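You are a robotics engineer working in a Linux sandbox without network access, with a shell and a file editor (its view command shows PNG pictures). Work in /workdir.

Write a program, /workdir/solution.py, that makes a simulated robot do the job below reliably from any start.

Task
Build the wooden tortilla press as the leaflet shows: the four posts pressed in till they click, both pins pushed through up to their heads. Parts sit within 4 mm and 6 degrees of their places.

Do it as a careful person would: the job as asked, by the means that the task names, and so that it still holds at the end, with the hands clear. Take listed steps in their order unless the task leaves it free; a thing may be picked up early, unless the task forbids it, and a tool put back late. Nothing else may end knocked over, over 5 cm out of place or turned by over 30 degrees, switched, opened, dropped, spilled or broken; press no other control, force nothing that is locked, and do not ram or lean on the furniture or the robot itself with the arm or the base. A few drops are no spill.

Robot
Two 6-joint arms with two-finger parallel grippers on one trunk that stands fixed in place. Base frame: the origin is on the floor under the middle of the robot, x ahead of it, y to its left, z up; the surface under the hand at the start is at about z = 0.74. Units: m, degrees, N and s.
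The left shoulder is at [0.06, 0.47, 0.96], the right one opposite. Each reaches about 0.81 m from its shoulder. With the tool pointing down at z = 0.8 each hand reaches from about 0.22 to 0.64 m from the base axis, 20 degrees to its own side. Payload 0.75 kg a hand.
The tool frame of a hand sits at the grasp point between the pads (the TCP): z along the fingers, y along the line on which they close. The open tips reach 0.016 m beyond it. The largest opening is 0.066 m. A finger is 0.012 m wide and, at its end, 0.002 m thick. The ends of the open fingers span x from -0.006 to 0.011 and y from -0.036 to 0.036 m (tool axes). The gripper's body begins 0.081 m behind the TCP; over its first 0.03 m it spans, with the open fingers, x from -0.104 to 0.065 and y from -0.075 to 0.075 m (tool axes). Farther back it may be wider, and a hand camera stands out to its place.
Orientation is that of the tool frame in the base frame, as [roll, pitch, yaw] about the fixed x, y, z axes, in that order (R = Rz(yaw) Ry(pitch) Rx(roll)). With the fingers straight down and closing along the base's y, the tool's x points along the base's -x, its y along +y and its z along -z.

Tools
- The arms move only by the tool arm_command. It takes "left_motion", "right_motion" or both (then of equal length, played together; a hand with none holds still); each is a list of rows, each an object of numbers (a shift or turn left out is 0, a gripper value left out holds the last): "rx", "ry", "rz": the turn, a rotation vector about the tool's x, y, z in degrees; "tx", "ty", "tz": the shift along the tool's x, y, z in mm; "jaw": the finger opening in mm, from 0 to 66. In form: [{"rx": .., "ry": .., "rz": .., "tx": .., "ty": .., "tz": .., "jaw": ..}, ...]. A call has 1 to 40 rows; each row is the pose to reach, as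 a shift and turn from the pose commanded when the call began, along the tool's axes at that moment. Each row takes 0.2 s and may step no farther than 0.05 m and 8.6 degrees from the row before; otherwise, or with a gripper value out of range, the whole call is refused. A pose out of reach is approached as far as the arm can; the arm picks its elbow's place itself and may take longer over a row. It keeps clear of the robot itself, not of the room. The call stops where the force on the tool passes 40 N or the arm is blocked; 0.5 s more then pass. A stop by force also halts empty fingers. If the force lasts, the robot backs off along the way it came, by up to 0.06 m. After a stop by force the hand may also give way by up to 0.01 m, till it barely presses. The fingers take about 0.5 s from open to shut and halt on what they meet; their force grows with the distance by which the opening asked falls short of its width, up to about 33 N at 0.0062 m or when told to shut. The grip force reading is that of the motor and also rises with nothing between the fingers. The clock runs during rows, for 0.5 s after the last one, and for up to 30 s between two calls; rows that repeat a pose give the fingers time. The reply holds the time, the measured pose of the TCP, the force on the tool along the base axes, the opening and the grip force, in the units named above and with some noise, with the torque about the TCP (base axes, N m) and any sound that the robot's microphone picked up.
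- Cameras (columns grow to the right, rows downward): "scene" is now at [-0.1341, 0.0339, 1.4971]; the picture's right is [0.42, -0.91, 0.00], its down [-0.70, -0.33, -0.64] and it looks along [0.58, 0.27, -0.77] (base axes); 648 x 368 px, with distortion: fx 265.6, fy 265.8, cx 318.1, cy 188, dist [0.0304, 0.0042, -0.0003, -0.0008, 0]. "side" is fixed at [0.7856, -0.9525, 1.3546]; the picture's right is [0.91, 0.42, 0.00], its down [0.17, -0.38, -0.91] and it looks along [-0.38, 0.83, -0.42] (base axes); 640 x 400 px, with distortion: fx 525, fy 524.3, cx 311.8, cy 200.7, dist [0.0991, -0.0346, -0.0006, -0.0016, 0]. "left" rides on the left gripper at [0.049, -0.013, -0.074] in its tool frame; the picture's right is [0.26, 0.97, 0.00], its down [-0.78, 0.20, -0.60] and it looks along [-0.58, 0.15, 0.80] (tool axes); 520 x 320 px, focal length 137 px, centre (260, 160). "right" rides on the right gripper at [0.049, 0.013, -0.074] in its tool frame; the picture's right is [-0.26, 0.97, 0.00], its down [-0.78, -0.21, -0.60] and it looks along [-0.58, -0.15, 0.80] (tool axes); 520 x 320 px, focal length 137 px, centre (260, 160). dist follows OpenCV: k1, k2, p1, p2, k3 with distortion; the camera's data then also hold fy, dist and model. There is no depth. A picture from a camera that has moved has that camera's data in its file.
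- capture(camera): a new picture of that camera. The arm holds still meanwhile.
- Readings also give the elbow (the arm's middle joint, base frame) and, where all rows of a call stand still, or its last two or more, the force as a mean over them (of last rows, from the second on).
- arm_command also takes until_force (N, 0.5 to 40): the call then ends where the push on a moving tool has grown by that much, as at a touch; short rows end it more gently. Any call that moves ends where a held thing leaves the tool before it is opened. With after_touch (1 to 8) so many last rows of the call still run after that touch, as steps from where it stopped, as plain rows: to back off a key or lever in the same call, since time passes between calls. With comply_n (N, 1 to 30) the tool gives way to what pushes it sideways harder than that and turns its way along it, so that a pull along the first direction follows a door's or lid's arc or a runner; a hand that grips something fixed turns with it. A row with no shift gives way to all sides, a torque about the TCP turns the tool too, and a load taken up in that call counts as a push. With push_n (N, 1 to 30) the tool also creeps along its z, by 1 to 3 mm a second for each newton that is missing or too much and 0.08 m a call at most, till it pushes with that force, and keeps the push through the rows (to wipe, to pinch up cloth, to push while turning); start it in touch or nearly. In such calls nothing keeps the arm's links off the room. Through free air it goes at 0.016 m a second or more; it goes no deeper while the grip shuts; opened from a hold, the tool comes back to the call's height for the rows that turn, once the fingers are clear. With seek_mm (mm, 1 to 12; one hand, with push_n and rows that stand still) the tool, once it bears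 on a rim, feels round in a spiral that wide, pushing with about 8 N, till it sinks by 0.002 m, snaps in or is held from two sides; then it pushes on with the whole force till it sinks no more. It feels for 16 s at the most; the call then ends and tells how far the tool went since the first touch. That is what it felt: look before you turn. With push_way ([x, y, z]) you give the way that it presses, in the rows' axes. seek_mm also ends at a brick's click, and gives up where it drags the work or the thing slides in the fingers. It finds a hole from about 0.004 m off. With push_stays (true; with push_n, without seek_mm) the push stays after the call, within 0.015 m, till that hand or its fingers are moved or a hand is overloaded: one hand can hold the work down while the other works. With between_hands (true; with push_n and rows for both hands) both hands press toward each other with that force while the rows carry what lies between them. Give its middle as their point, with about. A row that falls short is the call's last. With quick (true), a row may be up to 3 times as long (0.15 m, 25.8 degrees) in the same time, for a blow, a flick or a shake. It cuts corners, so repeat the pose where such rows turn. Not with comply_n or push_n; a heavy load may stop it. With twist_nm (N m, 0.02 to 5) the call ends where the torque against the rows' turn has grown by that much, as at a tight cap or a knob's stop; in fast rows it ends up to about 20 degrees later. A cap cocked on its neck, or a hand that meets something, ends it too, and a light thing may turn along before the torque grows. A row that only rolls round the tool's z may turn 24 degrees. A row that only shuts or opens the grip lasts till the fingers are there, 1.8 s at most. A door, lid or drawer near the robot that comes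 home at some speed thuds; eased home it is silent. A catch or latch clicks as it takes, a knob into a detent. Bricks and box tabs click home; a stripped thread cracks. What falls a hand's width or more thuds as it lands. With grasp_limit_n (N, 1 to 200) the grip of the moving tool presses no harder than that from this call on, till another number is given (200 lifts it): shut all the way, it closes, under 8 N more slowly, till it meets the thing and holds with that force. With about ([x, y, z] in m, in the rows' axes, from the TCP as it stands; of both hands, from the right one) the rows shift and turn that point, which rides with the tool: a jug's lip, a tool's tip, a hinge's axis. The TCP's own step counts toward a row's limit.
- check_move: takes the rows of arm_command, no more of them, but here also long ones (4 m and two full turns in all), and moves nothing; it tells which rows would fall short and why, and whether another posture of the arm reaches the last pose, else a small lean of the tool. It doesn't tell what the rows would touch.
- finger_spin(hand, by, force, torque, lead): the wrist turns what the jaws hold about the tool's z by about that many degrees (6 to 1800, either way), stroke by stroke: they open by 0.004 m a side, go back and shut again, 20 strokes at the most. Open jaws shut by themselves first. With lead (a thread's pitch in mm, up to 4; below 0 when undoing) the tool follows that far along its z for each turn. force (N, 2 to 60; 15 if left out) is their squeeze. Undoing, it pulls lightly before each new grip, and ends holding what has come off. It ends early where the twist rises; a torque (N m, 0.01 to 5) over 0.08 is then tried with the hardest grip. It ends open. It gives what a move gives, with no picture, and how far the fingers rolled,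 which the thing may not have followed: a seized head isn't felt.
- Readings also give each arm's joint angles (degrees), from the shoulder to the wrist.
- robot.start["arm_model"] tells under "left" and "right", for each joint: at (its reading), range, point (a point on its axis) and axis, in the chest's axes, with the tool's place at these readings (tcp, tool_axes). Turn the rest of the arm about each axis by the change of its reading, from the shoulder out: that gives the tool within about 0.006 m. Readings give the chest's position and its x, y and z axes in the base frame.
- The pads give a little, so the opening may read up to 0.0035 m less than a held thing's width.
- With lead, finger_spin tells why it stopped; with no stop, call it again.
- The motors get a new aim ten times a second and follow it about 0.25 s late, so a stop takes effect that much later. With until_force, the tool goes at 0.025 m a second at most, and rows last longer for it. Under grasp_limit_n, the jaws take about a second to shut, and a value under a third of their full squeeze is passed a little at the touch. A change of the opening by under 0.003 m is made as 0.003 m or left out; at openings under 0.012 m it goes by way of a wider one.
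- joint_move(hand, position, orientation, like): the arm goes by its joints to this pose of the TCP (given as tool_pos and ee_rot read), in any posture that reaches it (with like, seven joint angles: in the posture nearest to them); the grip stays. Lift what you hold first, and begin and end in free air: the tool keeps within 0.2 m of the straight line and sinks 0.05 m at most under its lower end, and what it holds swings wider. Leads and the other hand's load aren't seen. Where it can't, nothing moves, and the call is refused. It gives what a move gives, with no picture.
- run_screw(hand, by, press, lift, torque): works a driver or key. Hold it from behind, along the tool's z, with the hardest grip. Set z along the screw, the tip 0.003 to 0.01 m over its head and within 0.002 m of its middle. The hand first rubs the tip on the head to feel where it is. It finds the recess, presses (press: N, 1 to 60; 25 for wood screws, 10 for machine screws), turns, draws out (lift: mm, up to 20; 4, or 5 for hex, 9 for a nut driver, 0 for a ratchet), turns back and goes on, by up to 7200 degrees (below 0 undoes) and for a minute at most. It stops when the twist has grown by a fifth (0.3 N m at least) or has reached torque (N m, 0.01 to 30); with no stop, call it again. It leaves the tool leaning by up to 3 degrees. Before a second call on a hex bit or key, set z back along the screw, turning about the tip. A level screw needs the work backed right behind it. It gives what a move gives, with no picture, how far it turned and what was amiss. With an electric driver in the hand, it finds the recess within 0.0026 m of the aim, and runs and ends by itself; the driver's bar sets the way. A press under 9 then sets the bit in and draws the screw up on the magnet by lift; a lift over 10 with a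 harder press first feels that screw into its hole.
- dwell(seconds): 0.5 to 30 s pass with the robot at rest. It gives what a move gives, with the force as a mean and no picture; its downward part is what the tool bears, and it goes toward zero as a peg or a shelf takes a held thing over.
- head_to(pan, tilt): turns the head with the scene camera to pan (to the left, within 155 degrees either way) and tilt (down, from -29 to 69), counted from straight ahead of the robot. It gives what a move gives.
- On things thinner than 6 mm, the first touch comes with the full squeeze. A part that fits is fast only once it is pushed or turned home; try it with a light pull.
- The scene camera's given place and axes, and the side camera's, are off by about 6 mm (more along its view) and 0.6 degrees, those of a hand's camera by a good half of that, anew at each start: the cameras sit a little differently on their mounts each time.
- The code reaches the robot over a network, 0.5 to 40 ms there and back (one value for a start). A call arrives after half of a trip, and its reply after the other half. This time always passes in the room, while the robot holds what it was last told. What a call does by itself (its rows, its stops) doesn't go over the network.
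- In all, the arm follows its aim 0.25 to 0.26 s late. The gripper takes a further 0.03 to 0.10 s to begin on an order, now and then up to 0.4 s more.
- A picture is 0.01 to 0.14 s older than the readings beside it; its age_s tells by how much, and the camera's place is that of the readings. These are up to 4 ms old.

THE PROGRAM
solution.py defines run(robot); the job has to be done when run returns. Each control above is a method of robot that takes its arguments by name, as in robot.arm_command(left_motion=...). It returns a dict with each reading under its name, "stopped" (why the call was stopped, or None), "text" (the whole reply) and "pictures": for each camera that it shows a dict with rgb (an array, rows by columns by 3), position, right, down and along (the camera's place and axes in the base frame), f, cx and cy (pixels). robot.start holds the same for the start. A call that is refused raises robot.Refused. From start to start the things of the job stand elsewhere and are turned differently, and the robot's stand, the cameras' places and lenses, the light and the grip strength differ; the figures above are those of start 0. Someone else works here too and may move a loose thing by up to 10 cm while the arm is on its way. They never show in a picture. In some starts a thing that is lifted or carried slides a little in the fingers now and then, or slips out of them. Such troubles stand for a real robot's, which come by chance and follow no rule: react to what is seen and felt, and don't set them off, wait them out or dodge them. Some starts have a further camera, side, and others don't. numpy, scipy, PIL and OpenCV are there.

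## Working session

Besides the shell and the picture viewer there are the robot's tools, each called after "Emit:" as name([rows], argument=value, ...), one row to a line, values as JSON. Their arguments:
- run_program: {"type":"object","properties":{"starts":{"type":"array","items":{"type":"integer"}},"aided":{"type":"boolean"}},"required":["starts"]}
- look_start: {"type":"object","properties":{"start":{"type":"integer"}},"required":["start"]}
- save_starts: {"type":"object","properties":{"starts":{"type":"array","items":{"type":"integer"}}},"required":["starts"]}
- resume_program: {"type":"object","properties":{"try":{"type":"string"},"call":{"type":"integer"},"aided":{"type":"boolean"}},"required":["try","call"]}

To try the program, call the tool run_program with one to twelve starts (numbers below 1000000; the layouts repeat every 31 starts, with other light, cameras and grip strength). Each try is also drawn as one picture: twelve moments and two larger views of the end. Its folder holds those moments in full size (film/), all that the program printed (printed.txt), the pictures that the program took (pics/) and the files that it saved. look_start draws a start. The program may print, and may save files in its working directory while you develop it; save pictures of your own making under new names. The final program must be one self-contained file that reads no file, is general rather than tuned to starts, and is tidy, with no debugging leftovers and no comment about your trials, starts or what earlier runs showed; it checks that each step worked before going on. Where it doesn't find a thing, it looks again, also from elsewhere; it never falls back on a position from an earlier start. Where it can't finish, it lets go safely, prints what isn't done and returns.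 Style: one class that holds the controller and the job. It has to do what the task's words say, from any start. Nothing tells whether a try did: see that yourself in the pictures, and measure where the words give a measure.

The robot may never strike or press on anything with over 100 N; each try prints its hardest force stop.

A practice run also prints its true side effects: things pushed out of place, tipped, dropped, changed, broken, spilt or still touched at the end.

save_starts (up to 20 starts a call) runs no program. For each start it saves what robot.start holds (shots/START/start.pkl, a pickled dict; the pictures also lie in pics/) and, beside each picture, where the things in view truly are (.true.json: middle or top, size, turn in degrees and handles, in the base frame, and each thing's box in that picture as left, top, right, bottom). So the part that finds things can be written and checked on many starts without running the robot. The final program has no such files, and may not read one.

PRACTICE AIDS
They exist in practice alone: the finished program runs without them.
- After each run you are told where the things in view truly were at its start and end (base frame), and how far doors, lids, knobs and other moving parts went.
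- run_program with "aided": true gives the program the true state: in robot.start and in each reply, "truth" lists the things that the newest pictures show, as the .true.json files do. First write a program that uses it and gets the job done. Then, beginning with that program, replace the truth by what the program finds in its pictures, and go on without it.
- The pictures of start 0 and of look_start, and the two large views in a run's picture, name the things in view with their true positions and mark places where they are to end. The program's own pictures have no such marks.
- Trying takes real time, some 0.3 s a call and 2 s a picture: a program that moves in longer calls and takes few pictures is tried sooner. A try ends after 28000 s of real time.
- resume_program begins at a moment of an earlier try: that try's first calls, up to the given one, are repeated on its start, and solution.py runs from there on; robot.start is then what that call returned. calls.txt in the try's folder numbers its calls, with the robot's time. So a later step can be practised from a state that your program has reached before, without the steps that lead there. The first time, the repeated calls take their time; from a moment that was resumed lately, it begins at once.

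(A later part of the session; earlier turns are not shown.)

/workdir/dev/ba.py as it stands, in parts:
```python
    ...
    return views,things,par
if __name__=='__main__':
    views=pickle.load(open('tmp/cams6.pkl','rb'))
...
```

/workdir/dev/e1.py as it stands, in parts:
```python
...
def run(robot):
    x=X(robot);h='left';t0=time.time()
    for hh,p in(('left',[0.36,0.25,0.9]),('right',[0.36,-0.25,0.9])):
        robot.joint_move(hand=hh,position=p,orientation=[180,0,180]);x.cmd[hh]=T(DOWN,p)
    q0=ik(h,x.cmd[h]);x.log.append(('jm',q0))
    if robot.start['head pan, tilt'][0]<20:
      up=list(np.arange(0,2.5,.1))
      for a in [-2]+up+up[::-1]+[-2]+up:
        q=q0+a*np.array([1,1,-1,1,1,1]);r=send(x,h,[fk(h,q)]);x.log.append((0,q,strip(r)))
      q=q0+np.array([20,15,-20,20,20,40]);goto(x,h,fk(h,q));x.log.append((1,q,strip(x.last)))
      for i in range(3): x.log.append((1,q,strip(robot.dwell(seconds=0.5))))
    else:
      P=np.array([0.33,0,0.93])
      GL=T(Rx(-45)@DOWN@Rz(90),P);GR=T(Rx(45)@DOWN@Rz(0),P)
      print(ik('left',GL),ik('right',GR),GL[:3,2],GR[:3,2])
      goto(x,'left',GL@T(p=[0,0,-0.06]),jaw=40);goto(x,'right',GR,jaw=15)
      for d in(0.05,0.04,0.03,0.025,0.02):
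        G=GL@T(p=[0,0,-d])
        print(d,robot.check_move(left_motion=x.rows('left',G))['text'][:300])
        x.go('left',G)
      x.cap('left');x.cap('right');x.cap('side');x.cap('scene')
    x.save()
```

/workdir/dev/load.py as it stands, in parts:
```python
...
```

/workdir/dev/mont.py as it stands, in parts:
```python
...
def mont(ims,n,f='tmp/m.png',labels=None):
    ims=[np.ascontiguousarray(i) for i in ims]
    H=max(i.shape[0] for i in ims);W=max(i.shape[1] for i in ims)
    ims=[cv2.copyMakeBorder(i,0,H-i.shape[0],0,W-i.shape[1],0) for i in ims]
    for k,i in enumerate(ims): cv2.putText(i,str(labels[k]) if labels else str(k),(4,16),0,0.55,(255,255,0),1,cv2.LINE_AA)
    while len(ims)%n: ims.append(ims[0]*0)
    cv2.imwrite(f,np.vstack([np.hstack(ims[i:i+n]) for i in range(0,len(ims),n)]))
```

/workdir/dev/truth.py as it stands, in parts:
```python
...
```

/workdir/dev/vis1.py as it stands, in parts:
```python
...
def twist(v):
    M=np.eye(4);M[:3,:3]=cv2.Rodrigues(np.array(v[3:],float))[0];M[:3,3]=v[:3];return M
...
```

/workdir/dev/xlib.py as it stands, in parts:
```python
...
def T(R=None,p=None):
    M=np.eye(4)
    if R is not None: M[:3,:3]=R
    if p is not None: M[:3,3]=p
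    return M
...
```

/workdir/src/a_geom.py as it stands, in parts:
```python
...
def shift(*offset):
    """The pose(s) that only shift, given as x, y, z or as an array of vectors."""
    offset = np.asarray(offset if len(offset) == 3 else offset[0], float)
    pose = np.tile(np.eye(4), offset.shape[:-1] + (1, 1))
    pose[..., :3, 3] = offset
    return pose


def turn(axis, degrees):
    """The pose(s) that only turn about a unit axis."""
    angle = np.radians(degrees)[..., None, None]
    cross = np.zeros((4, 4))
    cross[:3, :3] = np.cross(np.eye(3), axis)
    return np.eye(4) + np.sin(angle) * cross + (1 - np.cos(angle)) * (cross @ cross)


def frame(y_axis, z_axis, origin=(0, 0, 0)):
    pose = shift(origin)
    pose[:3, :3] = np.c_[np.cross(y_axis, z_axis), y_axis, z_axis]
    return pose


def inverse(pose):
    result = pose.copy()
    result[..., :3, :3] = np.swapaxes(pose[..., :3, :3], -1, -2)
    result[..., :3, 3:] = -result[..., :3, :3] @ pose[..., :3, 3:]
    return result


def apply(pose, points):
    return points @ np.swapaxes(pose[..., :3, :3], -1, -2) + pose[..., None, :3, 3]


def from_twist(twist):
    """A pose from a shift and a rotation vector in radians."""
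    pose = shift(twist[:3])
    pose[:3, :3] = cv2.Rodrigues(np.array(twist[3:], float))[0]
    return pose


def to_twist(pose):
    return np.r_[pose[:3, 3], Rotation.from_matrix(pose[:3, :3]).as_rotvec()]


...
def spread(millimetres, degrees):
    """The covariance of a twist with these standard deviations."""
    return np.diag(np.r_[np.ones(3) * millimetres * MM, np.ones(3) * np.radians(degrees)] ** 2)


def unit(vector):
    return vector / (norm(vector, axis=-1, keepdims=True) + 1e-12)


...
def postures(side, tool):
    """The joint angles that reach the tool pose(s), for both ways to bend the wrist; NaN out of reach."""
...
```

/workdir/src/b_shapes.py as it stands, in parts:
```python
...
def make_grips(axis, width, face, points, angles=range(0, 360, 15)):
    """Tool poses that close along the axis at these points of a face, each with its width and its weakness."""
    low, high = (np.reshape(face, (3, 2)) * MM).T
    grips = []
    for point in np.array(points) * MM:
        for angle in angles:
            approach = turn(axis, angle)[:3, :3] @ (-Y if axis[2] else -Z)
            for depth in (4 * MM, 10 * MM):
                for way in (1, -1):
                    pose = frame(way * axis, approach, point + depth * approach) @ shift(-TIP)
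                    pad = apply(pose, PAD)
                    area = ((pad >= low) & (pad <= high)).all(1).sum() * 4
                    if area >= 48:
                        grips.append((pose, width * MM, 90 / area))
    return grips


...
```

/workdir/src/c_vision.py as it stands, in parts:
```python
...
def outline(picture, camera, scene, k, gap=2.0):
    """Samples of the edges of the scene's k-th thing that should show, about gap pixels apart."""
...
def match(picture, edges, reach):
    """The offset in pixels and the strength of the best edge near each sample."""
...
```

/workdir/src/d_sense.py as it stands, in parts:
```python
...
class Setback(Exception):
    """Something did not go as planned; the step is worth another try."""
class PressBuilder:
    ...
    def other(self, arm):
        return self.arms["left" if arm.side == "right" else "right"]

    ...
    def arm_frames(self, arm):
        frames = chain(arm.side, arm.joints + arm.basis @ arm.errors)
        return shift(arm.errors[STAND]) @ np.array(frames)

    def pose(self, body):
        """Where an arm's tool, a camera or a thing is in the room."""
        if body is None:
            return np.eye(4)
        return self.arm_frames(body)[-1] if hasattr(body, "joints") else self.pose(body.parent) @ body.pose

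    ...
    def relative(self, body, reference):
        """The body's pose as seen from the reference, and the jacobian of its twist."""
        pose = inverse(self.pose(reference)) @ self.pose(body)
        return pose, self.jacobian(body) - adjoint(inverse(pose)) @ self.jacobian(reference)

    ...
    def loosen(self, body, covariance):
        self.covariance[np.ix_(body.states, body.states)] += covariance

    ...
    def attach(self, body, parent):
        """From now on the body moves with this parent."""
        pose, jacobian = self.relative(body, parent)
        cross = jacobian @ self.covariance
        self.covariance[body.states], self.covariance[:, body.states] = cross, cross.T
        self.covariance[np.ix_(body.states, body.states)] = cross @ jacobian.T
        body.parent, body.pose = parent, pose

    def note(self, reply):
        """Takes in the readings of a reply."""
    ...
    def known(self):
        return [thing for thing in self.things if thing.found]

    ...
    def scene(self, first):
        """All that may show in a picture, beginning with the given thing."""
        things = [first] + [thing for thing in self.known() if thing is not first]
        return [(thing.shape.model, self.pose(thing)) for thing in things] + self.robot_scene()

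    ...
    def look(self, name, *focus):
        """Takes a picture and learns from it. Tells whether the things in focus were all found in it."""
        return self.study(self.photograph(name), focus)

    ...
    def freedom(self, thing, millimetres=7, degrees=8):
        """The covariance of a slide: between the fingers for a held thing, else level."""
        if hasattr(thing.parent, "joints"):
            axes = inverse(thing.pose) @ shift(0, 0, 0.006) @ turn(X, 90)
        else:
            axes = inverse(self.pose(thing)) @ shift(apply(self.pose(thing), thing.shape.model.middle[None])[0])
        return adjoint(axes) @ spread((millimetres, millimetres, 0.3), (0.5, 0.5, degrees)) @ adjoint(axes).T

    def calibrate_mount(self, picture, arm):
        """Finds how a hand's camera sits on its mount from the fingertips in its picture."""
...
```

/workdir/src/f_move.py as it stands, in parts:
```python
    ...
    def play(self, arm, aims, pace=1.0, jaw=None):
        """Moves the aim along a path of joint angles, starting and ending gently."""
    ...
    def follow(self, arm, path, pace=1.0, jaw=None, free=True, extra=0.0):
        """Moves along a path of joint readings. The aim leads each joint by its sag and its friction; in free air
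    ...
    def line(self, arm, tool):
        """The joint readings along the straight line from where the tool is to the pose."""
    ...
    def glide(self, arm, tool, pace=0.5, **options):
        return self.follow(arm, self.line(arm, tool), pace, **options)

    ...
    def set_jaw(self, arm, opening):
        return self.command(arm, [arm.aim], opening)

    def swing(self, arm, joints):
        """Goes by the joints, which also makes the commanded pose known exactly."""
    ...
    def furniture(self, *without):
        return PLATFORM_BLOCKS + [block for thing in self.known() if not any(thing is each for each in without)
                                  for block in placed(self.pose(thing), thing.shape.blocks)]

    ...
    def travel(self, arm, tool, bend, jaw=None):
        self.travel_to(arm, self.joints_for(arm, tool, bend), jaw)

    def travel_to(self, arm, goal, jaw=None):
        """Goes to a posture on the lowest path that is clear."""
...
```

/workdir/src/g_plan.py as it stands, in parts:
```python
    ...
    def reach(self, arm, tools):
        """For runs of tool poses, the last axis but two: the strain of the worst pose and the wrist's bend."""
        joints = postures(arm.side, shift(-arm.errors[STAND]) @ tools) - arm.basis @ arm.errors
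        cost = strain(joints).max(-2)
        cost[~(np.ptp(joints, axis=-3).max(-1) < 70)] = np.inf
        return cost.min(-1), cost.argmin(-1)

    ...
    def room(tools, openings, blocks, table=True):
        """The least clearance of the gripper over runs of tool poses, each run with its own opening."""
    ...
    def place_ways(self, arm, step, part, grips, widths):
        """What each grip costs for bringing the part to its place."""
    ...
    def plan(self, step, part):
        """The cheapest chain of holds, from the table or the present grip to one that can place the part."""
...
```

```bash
    return Record(name=name, kind=kind, place=place, entered=shift(-way * short * MM) @ place, way=way,
                  hover=hover * MM, tilt=tilt, sight=sight)


STEPS = (
    [make_step(f"{colour} post {n + 1}", kind, (x, y, 0), -Z, 45, 25, 1.5)
     for colour, kind, x in (("green", "short post", -HINGE), ("red", "tall post", HINGE))
     for n, y in enumerate((-POST_Y, POST_Y))]
    + [make_step("top plate", "plate", (0, 0, 0), -Z, 110, 40, 0),
       make_step("pin of the plate", "pin", (-HINGE, -POST_Y - POST_HALF, LOW_HOLE), Y, 45, 45, 2, 52),
       make_step("pressure block", "block", (0, 0, RIB_TOP), -Z, 45, 35, 1),
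       make_step("lever", "lever", (HINGE, 0, HIGH_HOLE), -Z, 55, 40, 0),
       make_step("pin of the lever", "pin", (HINGE, -POST_Y - POST_HALF, HIGH_HOLE), Y, 45, 45, 2, 52)])

E
cat > dev/truth.py <<'E'

NAMES={'press base':'base','top plate':'plate','pressure block':'block','press lever':'lever','steel pin':'pin','short post':'short post','tall post':'tall post','slotted board':'board','pin rest':'rest','leaflet':'leaflet'}
def truth_poses(t):
    k=NAMES[t['name']];m=SHAPES[k].model;out=[]
    tl=t['tilt'] if k!='pin' else 0
    for ax,sg in (((X,1),(X,-1),(Y,1),(Y,-1)) if tl>3 else ((X,0),)):
        R=turn(Z,t['yaw'])@turn(ax,sg*tl)
        mid=m.middle if k!='leaflet' else np.array([0,0,.133])
        out.append(shift(np.array(t['centre'])-R[:3,:3]@mid)@R)
    return k,out
def level_cov(pose,mid,mm,deg):
    A=adjoint(inverse(pose)@shift(apply(pose,mid[None])[0]));return A@spread(mm,deg)@A.T
def init_truth(b,truth,pics):
    uniq={}
    for t in truth: uniq[(t['name'],tuple(t['centre']))]=t
    for t in uniq.values():
        if t['name'] not in NAMES: continue
        k,P=truth_poses(t)
        if k!='block' or t['tilt']==90: P=[p for p in P if abs(apply(p,SHAPES[k].model.corners)[:,2].min()-t['foot_top_z'][0])<.004] or P
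        th=b.add_body(None,P[0],level_cov(P[0],SHAPES[k].model.middle,(2,2,.4),(.3,.3,1.5) if k in('base','board','plate','leaflet') else (1.5,1.5,2)),kind=k,shape=SHAPES[k],found=True,missed=0,seen=False,alts=P,done=False)
        b.things.append(th)
        if k=='base': b.base=th
    for n,p in pics.items():
        if n in b.arms: continue
        p=dict(p,camera=b.cameras[n]);p['camera'].parent.pose=stated_pose(p)
        for th in b.things:
            if len(th.alts)>1:
                sc=[]
                for a in th.alts:
                    th.pose=a;r=fit(p,b.pose(p['camera']),b.scene(th),0,b.doubt(th,p['camera']));sc.append(r.share*min(r.count,30) if r else 0)
                th.sc=getattr(th,'sc',0)+np.array(sc);th.pose=th.alts[int(np.argmax(th.sc))]
                b.put(th,None,th.pose,level_cov(th.pose,th.shape.model.middle,(2,2,.4),(1.5,1.5,2)))
E
cat > mk <<'E'
#!/bin/bash
# ./mk [dev files...] : builds solution.py
cd /workdir; cat $(ls src/*.py | LC_ALL=C sort) "$@" > solution.py
E
chmod +x mk; cat > dev/load.py <<'E'
import glob,pickle,json,time
exec(''.join(open(f).read() for f in sorted(glob.glob('/workdir/src/*.py')))+open('/workdir/dev/truth.py').read())
np.set_printoptions(suppress=True,precision=2,linewidth=200)
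def shot(s):
    st=pickle.load(open(f'/workdir/shots/{s}/start.pkl','rb'))
    tr=[x for f in glob.glob(f'/workdir/shots/{s}/pics/*.true.json') for x in json.load(open(f))['things']]
    b=PressBuilder(Record(start=st));init_truth(b,tr,st['pictures']);return b,st,tr
E
cat > dev/planstat.py <<'E'
import sys
from dev.load import *
for s in map(int,sys.argv[1:]):
    b,st,tr=shot(s);o=f'{s:2d}';t0=time.time()
    for step in STEPS:
        ps=[(b.plan(step,p),p) for p in b.things if p.kind==step.kind and not p.done]
        good=[x for x in ps if x[0]]
        if good:
            pl,p=min(good,key=lambda x:x[0][0]);o+=' %s%d:%4.1f'%(pl[1].side[0],len(pl[2]),pl[0])
        else:
            p=ps[0][1];np_=not any(np.isfinite(b.pick_ways(a,p).cost).any() for a in b.arms.values());nl=not any(np.isfinite(b.place_costs(a,step,p)).any() for a in b.arms.values())
            o+=' %7s'%(('PICK' if np_ else '')+('PLC' if nl else '') or 'HAND')
        p.done=True;b.put(p,b.base,step.place,spread(.1,.1))
    print(o,'%.0fs'%(time.time()-t0),flush=True)
E
ls src; time ./py dev/planstat.py 0 1 2
```

```text
a_geom.py
b_shapes.py
bb_steps.py
c_vision.py
d_sense.py
f_move.py
g_plan.py
 0 r2: 3.9 l2:10.6 r2: 6.0 l3: 8.2 l1: 5.8 l1: 2.5    PICK l1: 1.8 l1: 3.0 7s
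 1 r2: 3.9 l3:10.6 r2: 5.7 r2: 7.1 l1: 6.6 l1: 3.9 r2: 5.5 l1: 2.4 r1: 2.8 7s
 2 l3:10.5    PICK r2: 4.3    PICK l1: 5.9 l1: 2.5 l1: 1.0 l1: 1.7 l1: 2.8 5s
real	0m20.928s
user	0m20.183s
sys	0m0.632s
```

```bash
cd /workdir && (./py dev/planstat.py $(seq 3 16) > tmp/o1 2>&1 & ./py dev/planstat.py $(seq 17 30) > tmp/o2 2>&1; wait); cat tmp/o1 tmp/o2
```

```text
 3 l2:11.6    HAND r2: 4.3 r2: 5.1 l1: 5.9 l1: 2.8 r1: 2.0 l1: 1.7 r1: 2.7 7s
 4 r2: 4.2    PICK r2: 4.7 r2: 8.6 l1: 5.8 r1: 4.1    PICK l1: 1.7 r1: 2.6 4s
 5 r2: 3.9 r2: 3.9 l2:10.4    PICK l1: 5.9 l1: 2.8 r2: 6.1 l1: 1.7 l1: 2.9 5s
 6 l2: 8.0    PICK r2: 4.3    PICK l1: 5.8 l1: 3.2    PICK l1: 1.7 l1: 4.8 4s
 7 r2: 3.9 r2: 4.7 r2: 4.7 r2: 7.1 l1: 5.8 l1: 2.6 r2: 7.8 l1: 1.9 l1: 3.7 8s
 8 r2: 3.9 l1:11.2 r2: 4.6 l2: 4.8 l1: 5.8 l1: 2.8 l1: 4.2 l1: 1.7 r1: 2.9 5s
 9 r2: 3.9    PICK l3: 9.1 l3:10.8 l1: 5.8 l1: 2.5 r2: 5.3 l1: 1.8 l1: 2.7 5s
10 r2: 3.9    PICK r2: 4.4 r2: 4.4 l1: 5.8 r2: 5.0 l1: 2.4 l1: 1.7 r2: 5.5 5s
11 r2: 4.0    HAND r2: 4.3    PICK l1: 5.8 l1: 2.9 r2: 5.5 l1: 1.7 r1: 2.8 7s
12 r3:14.6    PICK r2: 4.3 l2: 4.3 l1: 5.9 r1: 4.0 r1: 1.7 l1: 1.7 r1: 2.8 8s
13 r2: 3.9 r2: 6.9 r2: 4.3 l3: 8.5 l1: 5.8 l1: 2.6 l1: 3.2 l1: 1.8 l1: 2.6 9s
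14 r2: 5.8 l3: 9.3 r2: 4.3 l2: 4.9 l1: 5.8 r1: 3.9 r1: 1.8 l1: 1.7 r1: 2.9 9s
15 l3:10.5    PICK r2: 4.3 r2: 4.3 l1: 5.8 l1: 2.5 r2: 5.6 l1: 1.7 r1: 2.9 6s
16 l3: 9.4    PICK r2: 4.6 r2: 5.0 l1: 5.8 l1: 3.3 r1: 1.9 l1: 1.8 r1: 2.7 7s
17    PICK    PICK r2: 3.9 r2: 4.3 l1: 5.8 l1: 3.2    PICK l1: 2.5 r2: 5.0 4s
18    HAND    PICK r2: 4.3 r2: 4.3 l1: 5.8 l1: 2.7 r2: 5.8 l1: 1.8 l1: 2.9 5s
19 r2: 3.9 l3:10.6 r2: 4.7 l3: 8.5 l1: 5.8 l1: 2.5    PICK l1: 2.1 l1: 2.6 9s
20 l3: 7.7    PICK l1:11.2    PICK l1: 5.8 l1: 2.6 r2: 6.6 l1: 1.7 l1: 3.0 5s
21 l3:10.5    PICK    PICK    PICK l1: 5.8 l1: 2.6 r2: 5.2 l1: 1.7 l1: 3.0 6s
22 r2: 5.5 l2: 7.5 r2: 4.3    PICK l1: 5.8 l1: 5.5    HAND l1: 2.5 l1: 3.6 5s
23 r2: 3.9 l3:10.2 r2: 5.1 r2: 6.7 l1: 5.8 l1: 3.1 r2: 5.3 l1: 1.7 r1: 2.8 8s
24 l3:10.6    PICK r2: 4.3 l3: 7.5 l1: 5.8 l1: 2.5 r2: 6.5 l1: 1.7 l1: 2.5 8s
25 r2: 5.2    PICK r2: 4.3    PICK l1: 5.8 r1: 4.1 r1: 4.0 l1: 1.7 l1: 4.0 4s
26 r2: 3.9    PICK r2: 4.4 r2: 5.5 l1: 5.8 l1: 2.6 r2: 6.2 l1: 1.7 l1: 3.0 5s
27 r2: 3.9 l3:10.6 r2: 7.6    PICK l1: 5.8 l1: 2.5 l1: 1.0 l1: 1.7 l1: 2.6 7s
28 r2: 3.9 r2: 6.9 r2: 4.3 r2: 5.2 l1: 5.8 r1: 2.5 r1: 1.3 l1: 1.7 r2: 5.0 6s
29 r2: 3.9 r2: 6.2 r2: 4.3 l3: 8.5 l1: 5.8 l1: 2.8 l1: 1.2 l1: 1.8 l1: 2.8 8s
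30 r2: 3.9    PICK r2: 4.3 l2: 8.3 l1: 5.8 l1: 2.8 l1: 2.4 l1: 1.7 r1: 3.3 5s
```

```bash
cd /workdir
cat > src/h_hands.py <<'E'
    # ------------------------------------------------------------ taking and handing over

    def inspect(self, arm, point, distance=0.15, roll=None):
        """Brings the hand's camera to where it sees the point well."""
        tilt, lean, spin = np.array(np.meshgrid((0, 20, 40, 55), np.arange(0, 360, 30), np.arange(0, 360, 30))).reshape(3, -1)
        tools = (shift(point) @ turn(Z, lean) @ turn(Y, tilt) @ turn(Z, spin - lean) @ turn(X, 180)
                 @ shift(0, 0, -distance))
        cost, bends = self.reach(arm, tools[:, None])
        joints = postures(arm.side, tools)[np.arange(len(tools)), bends]
        cost = cost + (tilt / 45) ** 2 + np.nan_to_num(np.abs(joints - arm.joints).max(1)) / 150
        if roll is not None:
            cost = cost + np.nan_to_num((joints[:, 5] - roll) / 40) ** 2
        index = np.argsort(cost)[:min(np.isfinite(cost).sum(), 40)]
        index = index[self.room(tools[index, None], np.full(len(index), 0.066), self.furniture(arm.held)) > 0.009]
        if not len(index):
            return False
        self.travel(arm, tools[index[0]], bends[index[0]])
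        return True

    def grip_pose(self, part, hold, back=0.0):
        return self.pose(part) @ hold.grip @ shift(0, 0, -back)

    def watch(self, arm, *things):
        if not self.look(arm.side, *things):
            raise Setback(" and ".join(thing.kind for thing in things if not thing.seen) + " not where expected")

    def close_on(self, arm, part, hold):
        """Shuts the fingers on the part, which then lies square and midway between them."""
        self.set_jaw(arm, 0)
        if not -5 * MM < arm.opening - hold.width < 2.5 * MM:
            self.set_jaw(arm, hold.width + 0.016)
            raise Setback(f"the grip on the {part.kind} is {arm.opening / MM:.0f} mm wide")
        miss = to_twist(inverse(hold.grip) @ self.relative(arm, part)[0]) * [1, 0, 1, 0, 1, 0]
        arm.held, arm.width = part, hold.width
        self.put(part, arm, inverse(hold.grip @ from_twist(miss)), np.zeros((6, 6)))
        self.loosen(part, self.freedom(part, 1.5, 2.5))

    def let_go(self, arm, parent, margin=8 * MM):
        part = arm.held
        self.attach(part, parent)
        arm.held = None
        self.set_jaw(arm, arm.width + 2 * margin)

    def pick(self, arm, part, hold):
        self.travel(arm, self.grip_pose(part, hold, 0.05), hold.bend, hold.opening)
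        self.watch(arm, part)
        self.settle(arm, self.grip_pose(part, hold, 0.025), 3 * MM)
        self.watch(arm, part)
        blocks = self.furniture()
        gap = self.room(np.array([[self.grip_pose(part, hold, back) for back in (0, 0.02)]]), np.array([hold.opening]), blocks)[0]
        if gap < 0.5 * MM:
            raise Setback(f"no room to grip the {part.kind}")
        tolerance = np.clip(gap / 3, 0.8 * MM, 1.5 * MM)
        self.settle(arm, self.grip_pose(part, hold, 0.02), tolerance)
        self.glide(arm, self.grip_pose(part, hold, 0.003), 0.25)
        self.settle(arm, self.grip_pose(part, hold), 1.5 * MM, tries=2)
        self.close_on(arm, part, hold)
        self.glide(arm, shift(0, 0, 0.04) @ self.pose(arm), 0.3)
        self.watch(arm, part)

    def hand_over(self, giver, part, hold):
        taker, meeting = self.other(giver), hold.meeting
        self.travel(giver, meeting.pose @ inverse(part.pose), meeting.bends[0])
        self.watch(giver, part)
        self.travel(taker, self.grip_pose(part, hold, 0.06), meeting.bends[1], hold.width + 0.016)
        self.watch(taker, part)
        self.settle(taker, self.grip_pose(part, hold, 0.03), 2 * MM)
        self.watch(taker, part)
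        self.glide(taker, self.grip_pose(part, hold, 0.003), 0.25)
        self.settle(taker, self.grip_pose(part, hold), 1.2 * MM, tries=3)
        self.close_on(taker, part, hold)
        giver.held = None
        self.set_jaw(giver, giver.width + 0.016)
        self.glide(giver, self.pose(giver) @ shift(0, 0, -0.06), 0.4)
        self.look(giver.side, part)
        self.watch(taker, part)

    def fetch(self, step, part):
        """Gets the part into a hand that can place it. Gives that arm."""
        for _ in range(5):
            chain_of_holds = self.plan(step, part)
            if chain_of_holds is None:
                raise Setback(f"no way to handle the {part.kind}")
            _, arm, holds = chain_of_holds
            if arm.held is not part:
                self.stand_by(self.other(arm))
                self.pick(arm, part, holds[0])
            elif len(holds) > 1:
                self.stand_by(self.other(arm))
                self.hand_over(arm, part, holds[1])
            else:
                self.stand_by(self.other(arm))
                return arm
        raise Setback(f"the {part.kind} keeps shifting in the fingers")

    def stand_by(self, arm):
        """Takes an idle hand to its own side."""
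        if abs(self.pose(arm)[1, 3]) < 0.3:
            self.travel_to(arm, np.array([-10 if arm.side == "left" else 10, -5, 95, 0, 80, 0.0]))

    def approach(self, arm, step, part):
        """Carries the part over its place. Gives the function that tells the tool's pose for a distance from it."""
        likes = part.shape.symmetries
        ways = self.place_ways(arm, step, part, likes @ inverse(part.pose), np.full(len(likes), arm.width))
        best = ways.cost.argmin()

        def target(back):
            return self.pose(self.base) @ shift(-step.way * back) @ step.entered @ likes[best] @ inverse(part.pose)

        self.travel(arm, target(step.hover), ways.bend[best])
        self.watch(arm, self.base, part)
        return target, likes[best]

E
cat > dev/log.py <<'E'

import pickle,time,traceback,copy
np.set_printoptions(suppress=True,precision=1,linewidth=220)
class Logged:
    def __init__(s,robot):
        s.r=robot;s.start=robot.start;s.Refused=robot.Refused;s.n=0;s.t=robot.start['time'];s.f=open('log.txt','w');s.calls=[];s.truth=[];s.last=robot.start
    def say(s,*a): print('%3d %5.0f'%(s.n,s.t),*a,file=s.f,flush=True)
    def __getattr__(s,name):
        def call(**kw):
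            r=getattr(s.r,name)(**kw);s.n+=1;s.t=r.get('time',s.t)
            s.truth=r.get('truth') or s.truth
            if name!='capture': s.last=r
            s.calls.append((s.n,name,kw,{k:v for k,v in r.items() if k!='pictures'}))
            snd=[l for l in r['text'].split('\n') if any(w in l.lower() for w in('sound','heard','click','thud','note','seek','felt'))]
            if r.get('stopped') or snd: s.say('   !!',name,r.get('stopped'),snd)
            return r
        return call
def trace(cls,*names):
    for n in names:
        def wrap(f,n=n):
            def g(self,*a,**k):
                self.robot.say(n,*[getattr(x,'side',None) or getattr(x,'name',None) or getattr(x,'kind',None) or '' for x in a])
                try: return f(self,*a,**k)
                except Setback as e: self.robot.say('   SETBACK in',n,':',e);raise
            return g
        setattr(cls,n,wrap(getattr(cls,n)))
def state(b):
    return dict(cov=b.covariance.astype(np.float32),arms={k:dict(errors=a.errors.copy(),joints=a.joints.copy(),basis=a.basis.copy(),opening=a.opening,aim=a.aim,lag=a.lag.copy(),play=a.play.copy(),way=a.way.copy(),width=getattr(a,'width',0),held=[i for i,t in enumerate(b.things) if t is a.held]) for k,a in b.arms.items()},
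      cams={k:(c.pose.copy(),c.states,c.parent.pose.copy() if k not in b.arms else None) for k,c in b.cameras.items()},
      things=[dict({k:copy.copy(v) for k,v in vars(t).items() if k not in('shape','parent','alts')},parent=getattr(t.parent,'side',None) or getattr(t.parent,'kind',None)) for t in b.things])
def restore(b,S):
    b.covariance=S['cov'].astype(float);b.things=[Record(**t,shape=SHAPES[t['kind']]) for t in copy.deepcopy(S['things'])]
    b.base=([t for t in b.things if t.kind=='base']+[None])[0]
    for t in b.things: t.parent=b.arms.get(t.parent) or (b.base if t.parent=='base' else None)
    for k,a in S['arms'].items():
        vars(b.arms[k]).update(copy.deepcopy(a));b.arms[k].held=b.things[a['held'][0]] if a['held'] else None
    for k,(p,st,pp) in S['cams'].items():
        b.cameras[k].pose=p.copy();b.cameras[k].states=st
        if pp is not None: b.cameras[k].parent.pose=pp
    b.bodies=list(b.cameras.values())+b.things
class Dev(PressBuilder):
    def __init__(s,robot):
        s.snaps={};PressBuilder.__init__(s,Logged(robot));s.say=s.robot.say;s.res=[]
    def study(s,picture,focus=()):
        s.snaps[s.robot.n]=(state(s),[i for i,t in enumerate(s.things) if any(t is f for f in focus)],[k for k,c in s.cameras.items() if c is picture['camera']][0])
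        s.res=[];r=PressBuilder.study(s,picture,focus);s.say('  look',s.snaps[s.robot.n][2],' '.join(s.res));return r
    def sight(s,picture,thing,in_focus,guess=None):
        r=PressBuilder.sight(s,picture,thing,in_focus,guess)
        if in_focus or (r and r.count>40 and not thing.seen): s.res.append('%s%s:%s'%('*' if in_focus else '',thing.kind.replace(' ','_'),'%.2f/%d'%(r.share,r.count)+('(%.1fmm %.1fd)'%(norm(r.twist[:3])*1e3,np.degrees(norm(r.twist[3:]))) if in_focus else '') if r else 'none'))
        return r
    def settle(s,arm,tool,tolerance=1.0*MM,point=TIP,tries=4):
        n=s.robot.n;r=PressBuilder.settle(s,arm,tool,tolerance,point,tries);m=inverse(tool)@s.pose(arm)
        s.say('  settle',s.robot.n-n,'calls miss',(apply(m,point[None])-point)[0]*1e3,np.degrees(to_twist(m)[3:]));return r
    def close_on(s,arm,part,hold):
        s.say('  close: miss',to_twist(inverse(hold.grip)@s.relative(arm,part)[0])*[1e3,1e3,1e3,57,57,57],'grip at',hold.grip[:3,3]*1e3,'z',hold.grip[:3,2].round(1),'w',hold.width)
        PressBuilder.close_on(s,arm,part,hold);s.say('  closed',arm.opening*1e3,s.robot.last[arm.side+'_grip_force'])
    def off(s,arm,part,goal,tag=''):
        m=inverse(goal)@s.pose(part);L=part.shape.lead[None]
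        s.say('  ',tag,'lead off',goal[:3,:3].T@s.pose(s.base)[:3,:3]@np.zeros(3)+(apply(m,L)-L)[0]*1e3,'rot',np.degrees(to_twist(m)[3:]),'F',arm.force,'aim-read',arm.aim-arm.joints-arm.lag,'w %.1f'%(arm.opening*1e3))
    def dump(s):
        pickle.dump(dict(calls=s.robot.calls,snaps=s.snaps,end=state(s)),open('log.pkl','wb'))
E
cat > dev/e2.py <<'E'

trace(PressBuilder,'pick','hand_over','approach','stand_by','inspect')
KP=np.array([43,265,227,10,37,10.4])
def boot(b):
    st=b.robot.start
    init_truth(b,st['truth'],st['pictures'])
    for side,arm in b.arms.items():
        b.calibrate_mount(dict(st['pictures'][side],camera=b.cameras[side]),arm)
        b.swing(arm,np.array([-10 if side=='left' else 10,-5,85,0,90,0.]))
    b.look('scene')
    for side,arm in b.arms.items():
        s=1 if side=='left' else -1
        for p,roll in(((.38,.25*s+.1*(s<0),.75),0),((.5,.1*s,.75),60*s),((.45,.45*s+.25*(s<0),.75),-60*s)):
            b.inspect(arm,np.array(p),.18,roll);b.look(side)
        b.say('cal',arm.errors[:12],arm.errors[18:]*1e3)
        b.stand_by(arm)
def spring(b,arm,force,point):
    fr=b.arm_frames(arm)
    return np.degrees(np.array([f[:3,:3]@ax@np.cross(point-f[:3,3],force) for f,ax in zip(fr,JOINT_AXES)])/KP)
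def post_test(b,step,mode):
    pl,part=min([(b.plan(step,p),p) for p in b.things if p.kind==step.kind and not p.done],key=lambda x:x[0][0] if x[0] else 99)
    arm=b.fetch(step,part);target,like=b.approach(arm,step,part)
    goal=lambda:b.pose(b.base)@step.place@like
    lead=apply(part.pose,part.shape.lead[None])[0]
    for i in range(2):
        b.settle(arm,target(.021),.8*MM,lead);b.look(arm.side,b.base,part);b.off(arm,part,goal(),'hover')
    b.settle(arm,target(.020),.8*MM,lead)
    for d in(.016,.012,.008):
        b.glide(arm,target(d),.2,free=False);b.off(arm,part,goal(),'down %.0f'%(d*1e3))
    b.look(arm.side,b.base,part);b.off(arm,part,goal(),'seen')
    if mode==0:
        for F in(0,4,8,12,16,20,24,28,32):
            p=apply(b.pose(part),part.shape.lead[None])[0]
            b.follow(arm,b.line(arm,target(0.0)),.2,free=False,extra=spring(b,arm,-F*Z,p));b.off(arm,part,goal(),'push %d'%F)
            if 'click' in b.robot.last['text']: b.say(b.robot.last['text'][-300:]);break
    else:
        way=(b.pose(arm)[:3,:3].T@-Z).tolist()
        r=b.note(b.robot.arm_command(**{arm.side+'_motion':[{}]*10},push_n=28,seek_mm=4,push_way=way));b.say(r['text'][:600]);arm.aim=arm.joints+arm.lag
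        b.off(arm,part,goal(),'seek')
    b.look(arm.side,b.base,part);b.off(arm,part,goal(),'seen')
    b.say([t for t in b.robot.truth if 'post' in t['name'] or 'base' in t['name']])
    arm.held=None;b.set_jaw(arm,arm.width+.01);b.put(part,b.base,step.place,spread(.5,1));part.done=True
    b.glide(arm,b.pose(arm)@shift(0,0,-.05),free=False);b.swing(arm,arm.joints+arm.lag);b.look(arm.side,part)
def drag_test(b):
    for F,jaw in((4,0),(9,0),(9,.02)):
        arm=b.arms['right'];part=min([p for p in b.things if p.kind=='tall post'],key=lambda p:norm(b.pose(p)[:2,3]-[.06,-.47]))
        M=b.pose(part);c=apply(M,part.shape.centre[None])[0];c[2]=TABLE+.0146
        opts=np.array([frame(s*unit(M[:3,2]*[1,1,0]),-Z,c)@shift(-TIP) for s in(1,-1)]);cost,bend=b.reach(arm,opts[:,None]);i=cost.argmin();G=opts[i]
        b.travel(arm,shift(0,0,.03)@G,bend[i],jaw);b.look('right',part);b.settle(arm,shift(0,0,.004)@G)
        before=b.pose(part);d=unit((SHOULDERS['right']-c)*[1,1,0]) if F!=9 or jaw else unit(np.cross(Z,SHOULDERS['right']-c))
        b.follow(arm,b.line(arm,G),.2,free=False,extra=spring(b,arm,-F*Z,c));b.say('pressed',to_twist(inverse(G)@b.pose(arm))*[1e3,1e3,1e3,57,57,57],arm.force);t0=b.pose(arm)
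        G2=shift(d*.03)@G@shift(TIP)@turn(Z,25*(jaw>0))@shift(-TIP)
        b.follow(arm,b.line(arm,G2),.2,free=False,extra=spring(b,arm,-F*Z+.5*F*d,c));b.say('dragged',(b.pose(arm)[:3,3]-t0[:3,3])*1e3,'wanted',d*30,arm.force)
        t1=b.pose(arm);b.follow(arm,b.line(arm,t1),.2,free=False)
        b.glide(arm,shift(0,0,.05)@t1,free=False);b.set_jaw(arm,.066);b.loosen(part,b.freedom(part,15,15));b.look('right',part)
        b.say('part moved',(apply(b.pose(part),part.shape.centre[None])-apply(before,part.shape.centre[None]))*1e3,np.degrees(to_twist(inverse(before)@b.pose(part))[3:]))
def run(robot):
    b=Dev(robot);pan=round(robot.start['head pan, tilt'][0],1)
    try:
        boot(b)
        base=[t for t in robot.start['truth'] if t['name']=='press base'][0]
        if base['yaw']==-8: post_test(b,STEPS[0],0);post_test(b,STEPS[1],1)
        elif base['yaw']==89: post_test(b,STEPS[2],1);post_test(b,STEPS[3],0)
        else: drag_test(b)
    except Exception: b.say(traceback.format_exc())
    b.dump()
E
./mk dev/truth.py dev/log.py dev/e2.py && ./py -c "import solution"
```

```text
(no output)
```

Emit:
run_program(starts=[7,28,3], aided=true)

```text
start 7: the program ran to its end; ended at 54 s after 33 calls; force stops 0; side effects: woodpress cheek1 is still touched; woodpress cheek1 does not stay where it was left; picture: runs/010_start7/film.png
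truly, at the start (base frame, m): press base middle [0.402, 0.11, 0.751], turned -8.0 degrees; top plate middle [0.337, 0.412, 0.763], turned 110.0 degrees; pressure block middle [0.541, -0.058, 0.757], turned -175.0 degrees; press lever middle [0.625, 0.383, 0.752], turned -55.0 degrees; steel pin middle [0.286, -0.046, 0.764], turned -89.0 degrees; steel pin middle [0.288, -0.118, 0.764], turned -89.0 degrees; short post middle [0.378, -0.215, 0.747], turned 172.0 degrees; short post middle [0.309, -0.25, 0.747], turned 74.0 degrees; tall post middle [0.557, -0.199, 0.747], turned 10.0 degrees; tall post middle [0.542, -0.341, 0.747], turned 105.0 degrees; pin rest middle [0.292, -0.082, 0.752], turned -89.0 degrees; slotted board middle [0.47, -0.19, 0.75], turned -90.0 degrees; leaflet middle [0.702, 0.042, 0.873], turned -90.0 degrees
truly, at the end (base frame, m): press base middle [0.402, 0.11, 0.751], turned -8.0 degrees; top plate middle [0.337, 0.412, 0.763], turned 110.0 degrees; pressure block middle [0.541, -0.058, 0.757], turned -175.0 degrees; press lever middle [0.625, 0.383, 0.752], turned -55.0 degrees; steel pin middle [0.286, -0.046, 0.764], turned -89.0 degrees; steel pin middle [0.288, -0.118, 0.764], turned -89.0 degrees; short post middle [0.378, -0.215, 0.747], turned 172.0 degrees; short post middle [0.424, 0.076, 0.841], turned 160.0 degrees; tall post middle [0.557, -0.199, 0.747], turned 10.0 degrees; tall post middle [0.542, -0.341, 0.747], turned 105.0 degrees; pin rest middle [0.292, -0.082, 0.752], turned -89.0 degrees; leaflet middle [0.702, 0.042, 0.873], turned -90.0 degrees; slotted board middle [0.47, -0.19, 0.75], turned -90.0 degrees

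start 28: the program ran to its end; ended at 32 s after 20 calls; force stops 0; side effects: none; picture: runs/010_start28/film.png
truly, at the start (base frame, m): press base middle [0.319, 0.07, 0.751], turned 89.0 degrees; top plate middle [0.354, 0.367, 0.763], turned 180.0 degrees; pressure block middle [0.567, -0.166, 0.757], turned -71.0 degrees; press lever middle [0.518, 0.253, 0.752], turned -78.0 degrees; steel pin middle [0.336, -0.137, 0.764], turned -103.0 degrees; steel pin middle [0.319, -0.206, 0.764], turned -103.0 degrees; short post middle [0.367, -0.336, 0.747], turned 81.0 degrees; short post middle [0.5, 0.04, 0.747], turned 137.0 degrees; tall post middle [0.592, -0.297, 0.747], turned 29.0 degrees; tall post middle [0.549, -0.037, 0.747], turned 118.0 degrees; slotted board middle [0.47, -0.19, 0.75], turned -90.0 degrees; pin rest middle [0.332, -0.173, 0.752], turned -103.0 degrees
truly, at the end (base frame, m): press base middle [0.319, 0.07, 0.751], turned 89.0 degrees; top plate middle [0.354, 0.367, 0.763], turned 180.0 degrees; pressure block middle [0.567, -0.166, 0.757], turned -71.0 degrees; press lever middle [0.518, 0.253, 0.752], turned -78.0 degrees; steel pin middle [0.336, -0.137, 0.764], turned -103.0 degrees; steel pin middle [0.319, -0.206, 0.764], turned -103.0 degrees; short post middle [0.367, -0.336, 0.747], turned 81.0 degrees; short post middle [0.5, 0.04, 0.747], turned 137.0 degrees; tall post middle [0.616, -0.373, 0.747], turned 31.0 degrees; tall post middle [0.549, -0.037, 0.747], turned 118.0 degrees; slotted board middle [0.47, -0.19, 0.75], turned -90.0 degrees; pin rest middle [0.332, -0.173, 0.752], turned -103.0 degrees; leaflet middle [0.712, 0.003, 0.873], turned -90.0 degrees

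start 3: the program ran to its end; ended at 61 s after 47 calls; force stops 0; side effects: none; picture: runs/010_start3/film.png
truly, at the start (base frame, m): press base middle [0.31, 0.132, 0.751], turned -95.0 degrees; top plate middle [0.322, 0.435, 0.763], turned 11.0 degrees; pressure block middle [0.276, -0.287, 0.757], turned -12.0 degrees; press lever middle [0.545, 0.386, 0.752], turned 58.0 degrees; steel pin middle [0.249, -0.069, 0.764], turned -73.0 degrees; steel pin middle [0.27, -0.137, 0.764], turned -73.0 degrees; short post middle [0.492, 0.196, 0.747], turned -50.0 degrees; short post middle [0.514, 0.063, 0.747], turned 4.0 degrees; tall post middle [0.513, -0.146, 0.747], turned -177.0 degrees; tall post middle [0.401, -0.308, 0.747], turned -87.0 degrees; slotted board middle [0.42, -0.14, 0.75], turned -90.0 degrees; pin rest middle [0.265, -0.101, 0.752], turned -73.0 degrees; leaflet middle [0.673, 0.029, 0.873], turned -96.0 degrees
truly, at the end (base frame, m): press base middle [0.31, 0.132, 0.751], turned -95.0 degrees; top plate middle [0.322, 0.435, 0.763], turned 11.0 degrees; pressure block middle [0.276, -0.287, 0.757], turned -12.0 degrees; press lever middle [0.545, 0.386, 0.752], turned 58.0 degrees; steel pin middle [0.249, -0.069, 0.764], turned -73.0 degrees; steel pin middle [0.27, -0.137, 0.764], turned -73.0 degrees; short post middle [0.492, 0.196, 0.747], turned -50.0 degrees; short post middle [0.514, 0.063, 0.747], turned 4.0 degrees; tall post middle [0.513, -0.146, 0.747], turned -177.0 degrees; tall post middle [0.39, -0.354, 0.747], turned -90.0 degrees; slotted board middle [0.42, -0.14, 0.75], turned -90.0 degrees; pin rest middle [0.265, -0.101, 0.752], turned -73.0 degrees
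```

```bash
cd /workdir; for s in 7 28 3; do echo == $s; cut -c1-260 runs/010_start$s/log.txt; done
```

```text
== 7
  3     3   look scene 
  3     3 inspect left   
  5     6   look left pin:0.56/98 lever:0.56/78 pin:0.55/62
  5     6 inspect left   
  7     9   look left block:0.39/42
  7     9 inspect left   
  9    14   look left 
  9    14 cal [-0.3  0.6 -0.3  1.2 -0.4  0.1  0.  -0.1  0.1 -0.   0.5  0. ] [-1.4 -1.7  3. ]
  9    14 stand_by left
  9    14 inspect right   
 11    16   look right pin:0.52/94 pin:0.46/65 short_post:0.45/49
 11    16 inspect right   
 13    19   look right pin:0.56/157
 13    19 inspect right   
 15    24   look right 
 15    24 cal [ 0.8  0.   0.2 -2.6 -2.   0.1  0.   0.   0.   0.  -0.1 -0. ] [-4.5  4.5  1.1]
 15    24 stand_by right
 16    26 stand_by left
 16    26 pick right short post 
 18    32   look right short_post:0.55/183 *short_post:0.88/106(1.6mm 1.3d)
 19    33   settle 1 calls miss [ 0.8  0.1 -0. ] [ 0.1  0.1 -0.2]
 20    33   look right short_post:0.50/191 *short_post:0.88/108(0.4mm 0.3d) board:0.41/100
 21    34   settle 1 calls miss [0.3 0.5 0.2] [0.2 0.  0.2]
 23    36   settle 1 calls miss [ 0.2 -0.1  0.2] [ 0.  -0.  -0.7]
 23    36   close: miss [ 0.2 -0.1  0.2  0.  -0.  -0.7] grip at [ 0. 12.  3.] z [-0. -1. -0.] w 0.03
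 24    37   closed 29.0 32.8
 26    39   look right short_post:0.49/191 board:0.47/118 *short_post:0.64/105(0.9mm 0.6d)
 26    39 stand_by left
 26    39 hand_over right short post 
 29    49   look right *short_post:0.85/104(0.5mm 0.8d)
 31    52   look left rest:0.52/208 pin:0.57/58 *short_post:0.77/26(1.7mm 0.9d)
 32    54   settle 1 calls miss [-0.7  0.  -0.4] [0.  0.  0.1]
 33    54   look left rest:0.52/211 pin:0.57/74 pin:0.54/52 *short_post:0.56/34(0.7mm 0.2d)
 33    54    SETBACK in hand_over : short post not where expected
 33    54 Traceback (most recent call last):
  File "solution.py", line 1421, in run
    if base['yaw']==-8: post_test(b,STEPS[0],0);post_test(b,STEPS[1],1)
                        ~~~~~~~~~^^^^^^^^^^^^^^
  File "solution.py", line 1381, in post_test
    arm=b.fetch(step,part);target,like=b.approach(arm,step,part)
  File "solution.py", line 1243, in fetch
    self.hand_over(arm, part, holds[1])
    ~~~~~~~~~~~~~~^^^^^^^^^^^^^^^^^^^^^
  File "solution.py", line 1321, in g
    try: return f(self,*a,**k)
                ~^^^^^^^^^^^^^
  File "solution.py", line 1221, in hand_over
    self.watch(taker, part)
    ~~~~~~~~~~^^^^^^^^^^^^^
  File "solution.py", line 1178, in watch
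    raise Setback(" and ".join(thing.kind for thing in things if not thing.seen) + " not where expected")
<run_path>.Setback: short post not where expected

== 28
  3     3   look scene 
  3     3 inspect left   
  5     6   look left 
  5     6 inspect left   
  7     8   look left 
  7     8 inspect left   
  9    14   look left lever:0.51/55
  9    14 cal [ 0.2 -0.3  0.3  0.  -1.8  0.   0.  -0.   0.  -0.1 -0.  -0. ] [-5.8 -1.6 -0.3]
  9    14 stand_by left
  9    14 inspect right   
 11    16   look right pin:0.47/97 pin:0.42/91
 11    16 inspect right   
 13    19   look right 
 13    19 inspect right   
 15    23   look right pin:0.42/66
 15    23 cal [-0.3  0.3 -0.4  0.5  1.2 -0.9  0.   0.  -0.  -0.2  0.  -0. ] [ 1.1 -0.3 -0.5]
 15    23 stand_by right
 16    26 stand_by left
 16    26 pick right tall post 
 18    31   look right *tall_post:0.94/162(5.2mm 1.0d)
 19    32   settle 1 calls miss [-0.8 -1.  -0.5] [0.  0.  0.2]
 20    32   look right *tall_post:0.09/169(0.6mm 0.1d)
 20    32    SETBACK in pick : tall post not where expected
 20    32 Traceback (most recent call last):
  File "solution.py", line 1422, in run
    elif base['yaw']==89: post_test(b,STEPS[2],1);post_test(b,STEPS[3],0)
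                          ~~~~~~~~~^^^^^^^^^^^^^^
  File "solution.py", line 1381, in post_test
    arm=b.fetch(step,part);target,like=b.approach(arm,step,part)
  File "solution.py", line 1240, in fetch
    self.pick(arm, part, holds[0])
    ~~~~~~~~~^^^^^^^^^^^^^^^^^^^^^
  File "solution.py", line 1321, in g
    try: return f(self,*a,**k)
                ~^^^^^^^^^^^^^
  File "solution.py", line 1201, in pick
    self.watch(arm, part)
    ~~~~~~~~~~^^^^^^^^^^^
  File "solution.py", line 1178, in watch
    raise Setback(" and ".join(thing.kind for thing in things if not thing.seen) + " not where expected")
<run_path>.Setback: tall post not where expected

== 3
  3     3   look scene 
  3     3 inspect left   
  5     6   look left 
  5     6 inspect left   
  7     8   look left 
  7     8 inspect left   
  9    14   look left 
  9    14 cal [-0.9  1.  -0.9  3.7  1.6  2.5  0.  -0.1 -0.  -0.4  0.2 -0. ] [ 0.7 -3.6 -0.5]
  9    14 stand_by left
  9    14 inspect right   
 11    16   look right pin:0.47/59 pin:0.47/56
 11    16 inspect right   
 13    19   look right pin:0.56/142 pin:0.50/84 plate:0.45/77
 13    19 inspect right   
 15    23   look right 
 15    23 cal [-0.1  0.3 -0.5 -0.7  2.3  1.   0.   0.   0.  -0.3  0.2  0. ] [4.9 1.9 1.6]
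 15    23 stand_by right
 18    29   look right *tall_post:0.58/171(1.2mm 0.5d)
 20    31   settle 2 calls miss [-0.3  0.9  0.4] [-0.2  0.1  0.1]
 21    32 pressed [ 0.  -0.2 -0.3  0.1  0.2  0.2] [-0.3  0.6  9.5]
 22    34 dragged [-26.5 -12.6   0.1] wanted [-27.1 -13.    0. ] [5.3 3.5 4.1]
 26    38   look right *tall_post:0.66/156(25.5mm 0.4d) plate:0.39/107
 26    38 part moved [[-23.4 -10.1  -0. ]] [ 0.1  0.1 -0.1]
 28    39   look right *tall_post:0.56/163(0.2mm 0.1d)
 29    40   settle 1 calls miss [ 0.4  0.5 -0.1] [ 0.1  0.  -0. ]
 30    41 pressed [ 0.6  1.4 -0.4 -0.2  0.1  0.5] [-5.2 -3.6 13.3]
 31    43 dragged [ 19.4 -33.   -0.2] wanted [ 13. -27.   0.] [-5.4  4.7 15.3]
 35    47   look right *tall_post:0.69/158(36.7mm 1.7d) plate:0.48/108 tall_post:0.57/53
 35    47 part moved [[ 17.6 -30.8  -0.1]] [ 0.1 -1.6 -0.3]
 37    48   look right *tall_post:0.56/165(0.7mm 0.7d)
 41    52   settle 4 calls miss [0.4 0.6 0.5] [-0.2  0.  -0. ]
 42    53 pressed [ 0.3 -0.3 -0.2 -0.   0.1  0.1] [ 0.4 -2.3 14.9]
 43    57 dragged [-30.5 -11.    0.3] wanted [-28.2 -10.2   0. ] [5.3 2.3 3.9]
 47    61   look right *tall_post:0.82/113(7.8mm 2.8d)
 47    61 part moved [[-5.8 -3.6 -0.4]] [ 0.1 -2.4 -0.8]
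```

```bash
cd /workdir && cat > dev/view.py <<'E'
import sys,os
from dev.load import *
from PIL import Image
exec(open('/workdir/dev/log.py').read().split('class Logged')[0]+'def state'+open('/workdir/dev/log.py').read().split('def state')[1].split('class Dev')[0])
from dev.mont import mont
_c={}
def runlog(run):
    if run not in _c: _c[run]=pickle.load(open(f'/workdir/runs/{run}/log.pkl','rb'))
    return _c[run]
def loadpic(run,n,cam):
    f=f'/workdir/runs/{run}/pics/{n:03d}_{cam}';j=json.load(open(f+'.json'));p=dict(j);p['rgb']=np.array(Image.open(f+'.png').convert('RGB'));return p
def at(run,n):
    L=runlog(run);S,foc,cam=L['snaps'][n];s=int(run.split('start')[1])%31
    st=pickle.load(open(f'/workdir/shots/{s}/start.pkl','rb'));st['pictures']={k:0 for k in S['cams']}
    b=PressBuilder(Record(start=st));restore(b,S);p=loadpic(run,n,cam);p['camera']=b.cameras[cam];return b,p,[b.things[i] for i in foc]
def overlay(b,p,things=None,f=3,crop=None,pad=25):
    im=cv2.resize(p['rgb'][...,::-1],None,fx=f,fy=f,interpolation=cv2.INTER_CUBIC);px=[]
    for t in things or b.known():
        e=outline(p,b.pose(p['camera']),b.scene(t),0)
        if len(e.pixels)<2: continue
        d,s=match(p,e,1.5);px+=list(e.pixels)
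        for u,dd,ss in zip(e.pixels,d,s):
            col=(255,0,0) if ss<.035 else (0,255,0) if abs(dd)<.8 else (255,0,255)
            cv2.circle(im,tuple(np.round(((u+.5)*f-.5)*8).astype(int)),8,col,-1,cv2.LINE_AA,3)
    if crop:
        m=(np.min(px,0)+np.max(px,0))/2 if px else np.array([260,100]);x0=int(np.clip(m[0]-crop[0]/2,0,im.shape[1]/f-crop[0])*f);y0=int(np.clip(m[1]-crop[1]/2,0,im.shape[0]/f-crop[1])*f)
        im=im[y0:y0+crop[1]*f,x0:x0+crop[0]*f]
    return im
if __name__=='__main__':
    # run:n[:kind] ...
    ims=[];f=int(os.environ.get('F',3));W=os.environ.get('W','170,130');crop=tuple(map(int,W.split(','))) if W!='0' else None
    for a in sys.argv[1:]:
        run,n,*k=a.split(':');b,p,foc=at(run,int(n));b.study(p,foc)
        th=[t for t in b.known() if t.kind.replace(' ','_') in k] if k and k!=['all'] else None if k else foc
        if k and len(k)==2 and k[1].isdigit(): th=[th[int(k[1])]]
        ims.append(overlay(b,p,th,f,crop))
    mont(ims,int(os.environ.get('N',3)),labels=sys.argv[1:])
E
cat runs/010_start7/pics/033_left.json; ./py dev/view.py 010_start7:33 010_start7:26 010_start7:13:pin 010_start3:28 010_start3:47 010_start7:18:short_post:0
```

```text
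cat: runs/010_start7/pics/033_left.json: No such file or directory
Traceback (most recent call last):
  File "/workdir/dev/view.py", line 33, in <module>
    run,n,*k=a.split(':');b,p,foc=at(run,int(n));b.study(p,foc)
                                  ~~^^^^^^^^^^^^
  File "/workdir/dev/view.py", line 15, in at
    b=PressBuilder(Record(start=st));restore(b,S);p=loadpic(run,n,cam);p['camera']=b.cameras[cam];return b,p,[b.things[i] for i in foc]
                                                    ~~~~~~~^^^^^^^^^^^
  File "/workdir/dev/view.py", line 11, in loadpic
    f=f'/workdir/runs/{run}/pics/{n:03d}_{cam}';j=json.load(open(f+'.json'));p=dict(j);p['rgb']=np.array(Image.open(f+'.png').convert('RGB'));return p
                                                            ~~~~^^^^^^^^^^^
FileNotFoundError: [Errno 2] No such file or directory: '/workdir/runs/010_start7/pics/033_left.json'
```

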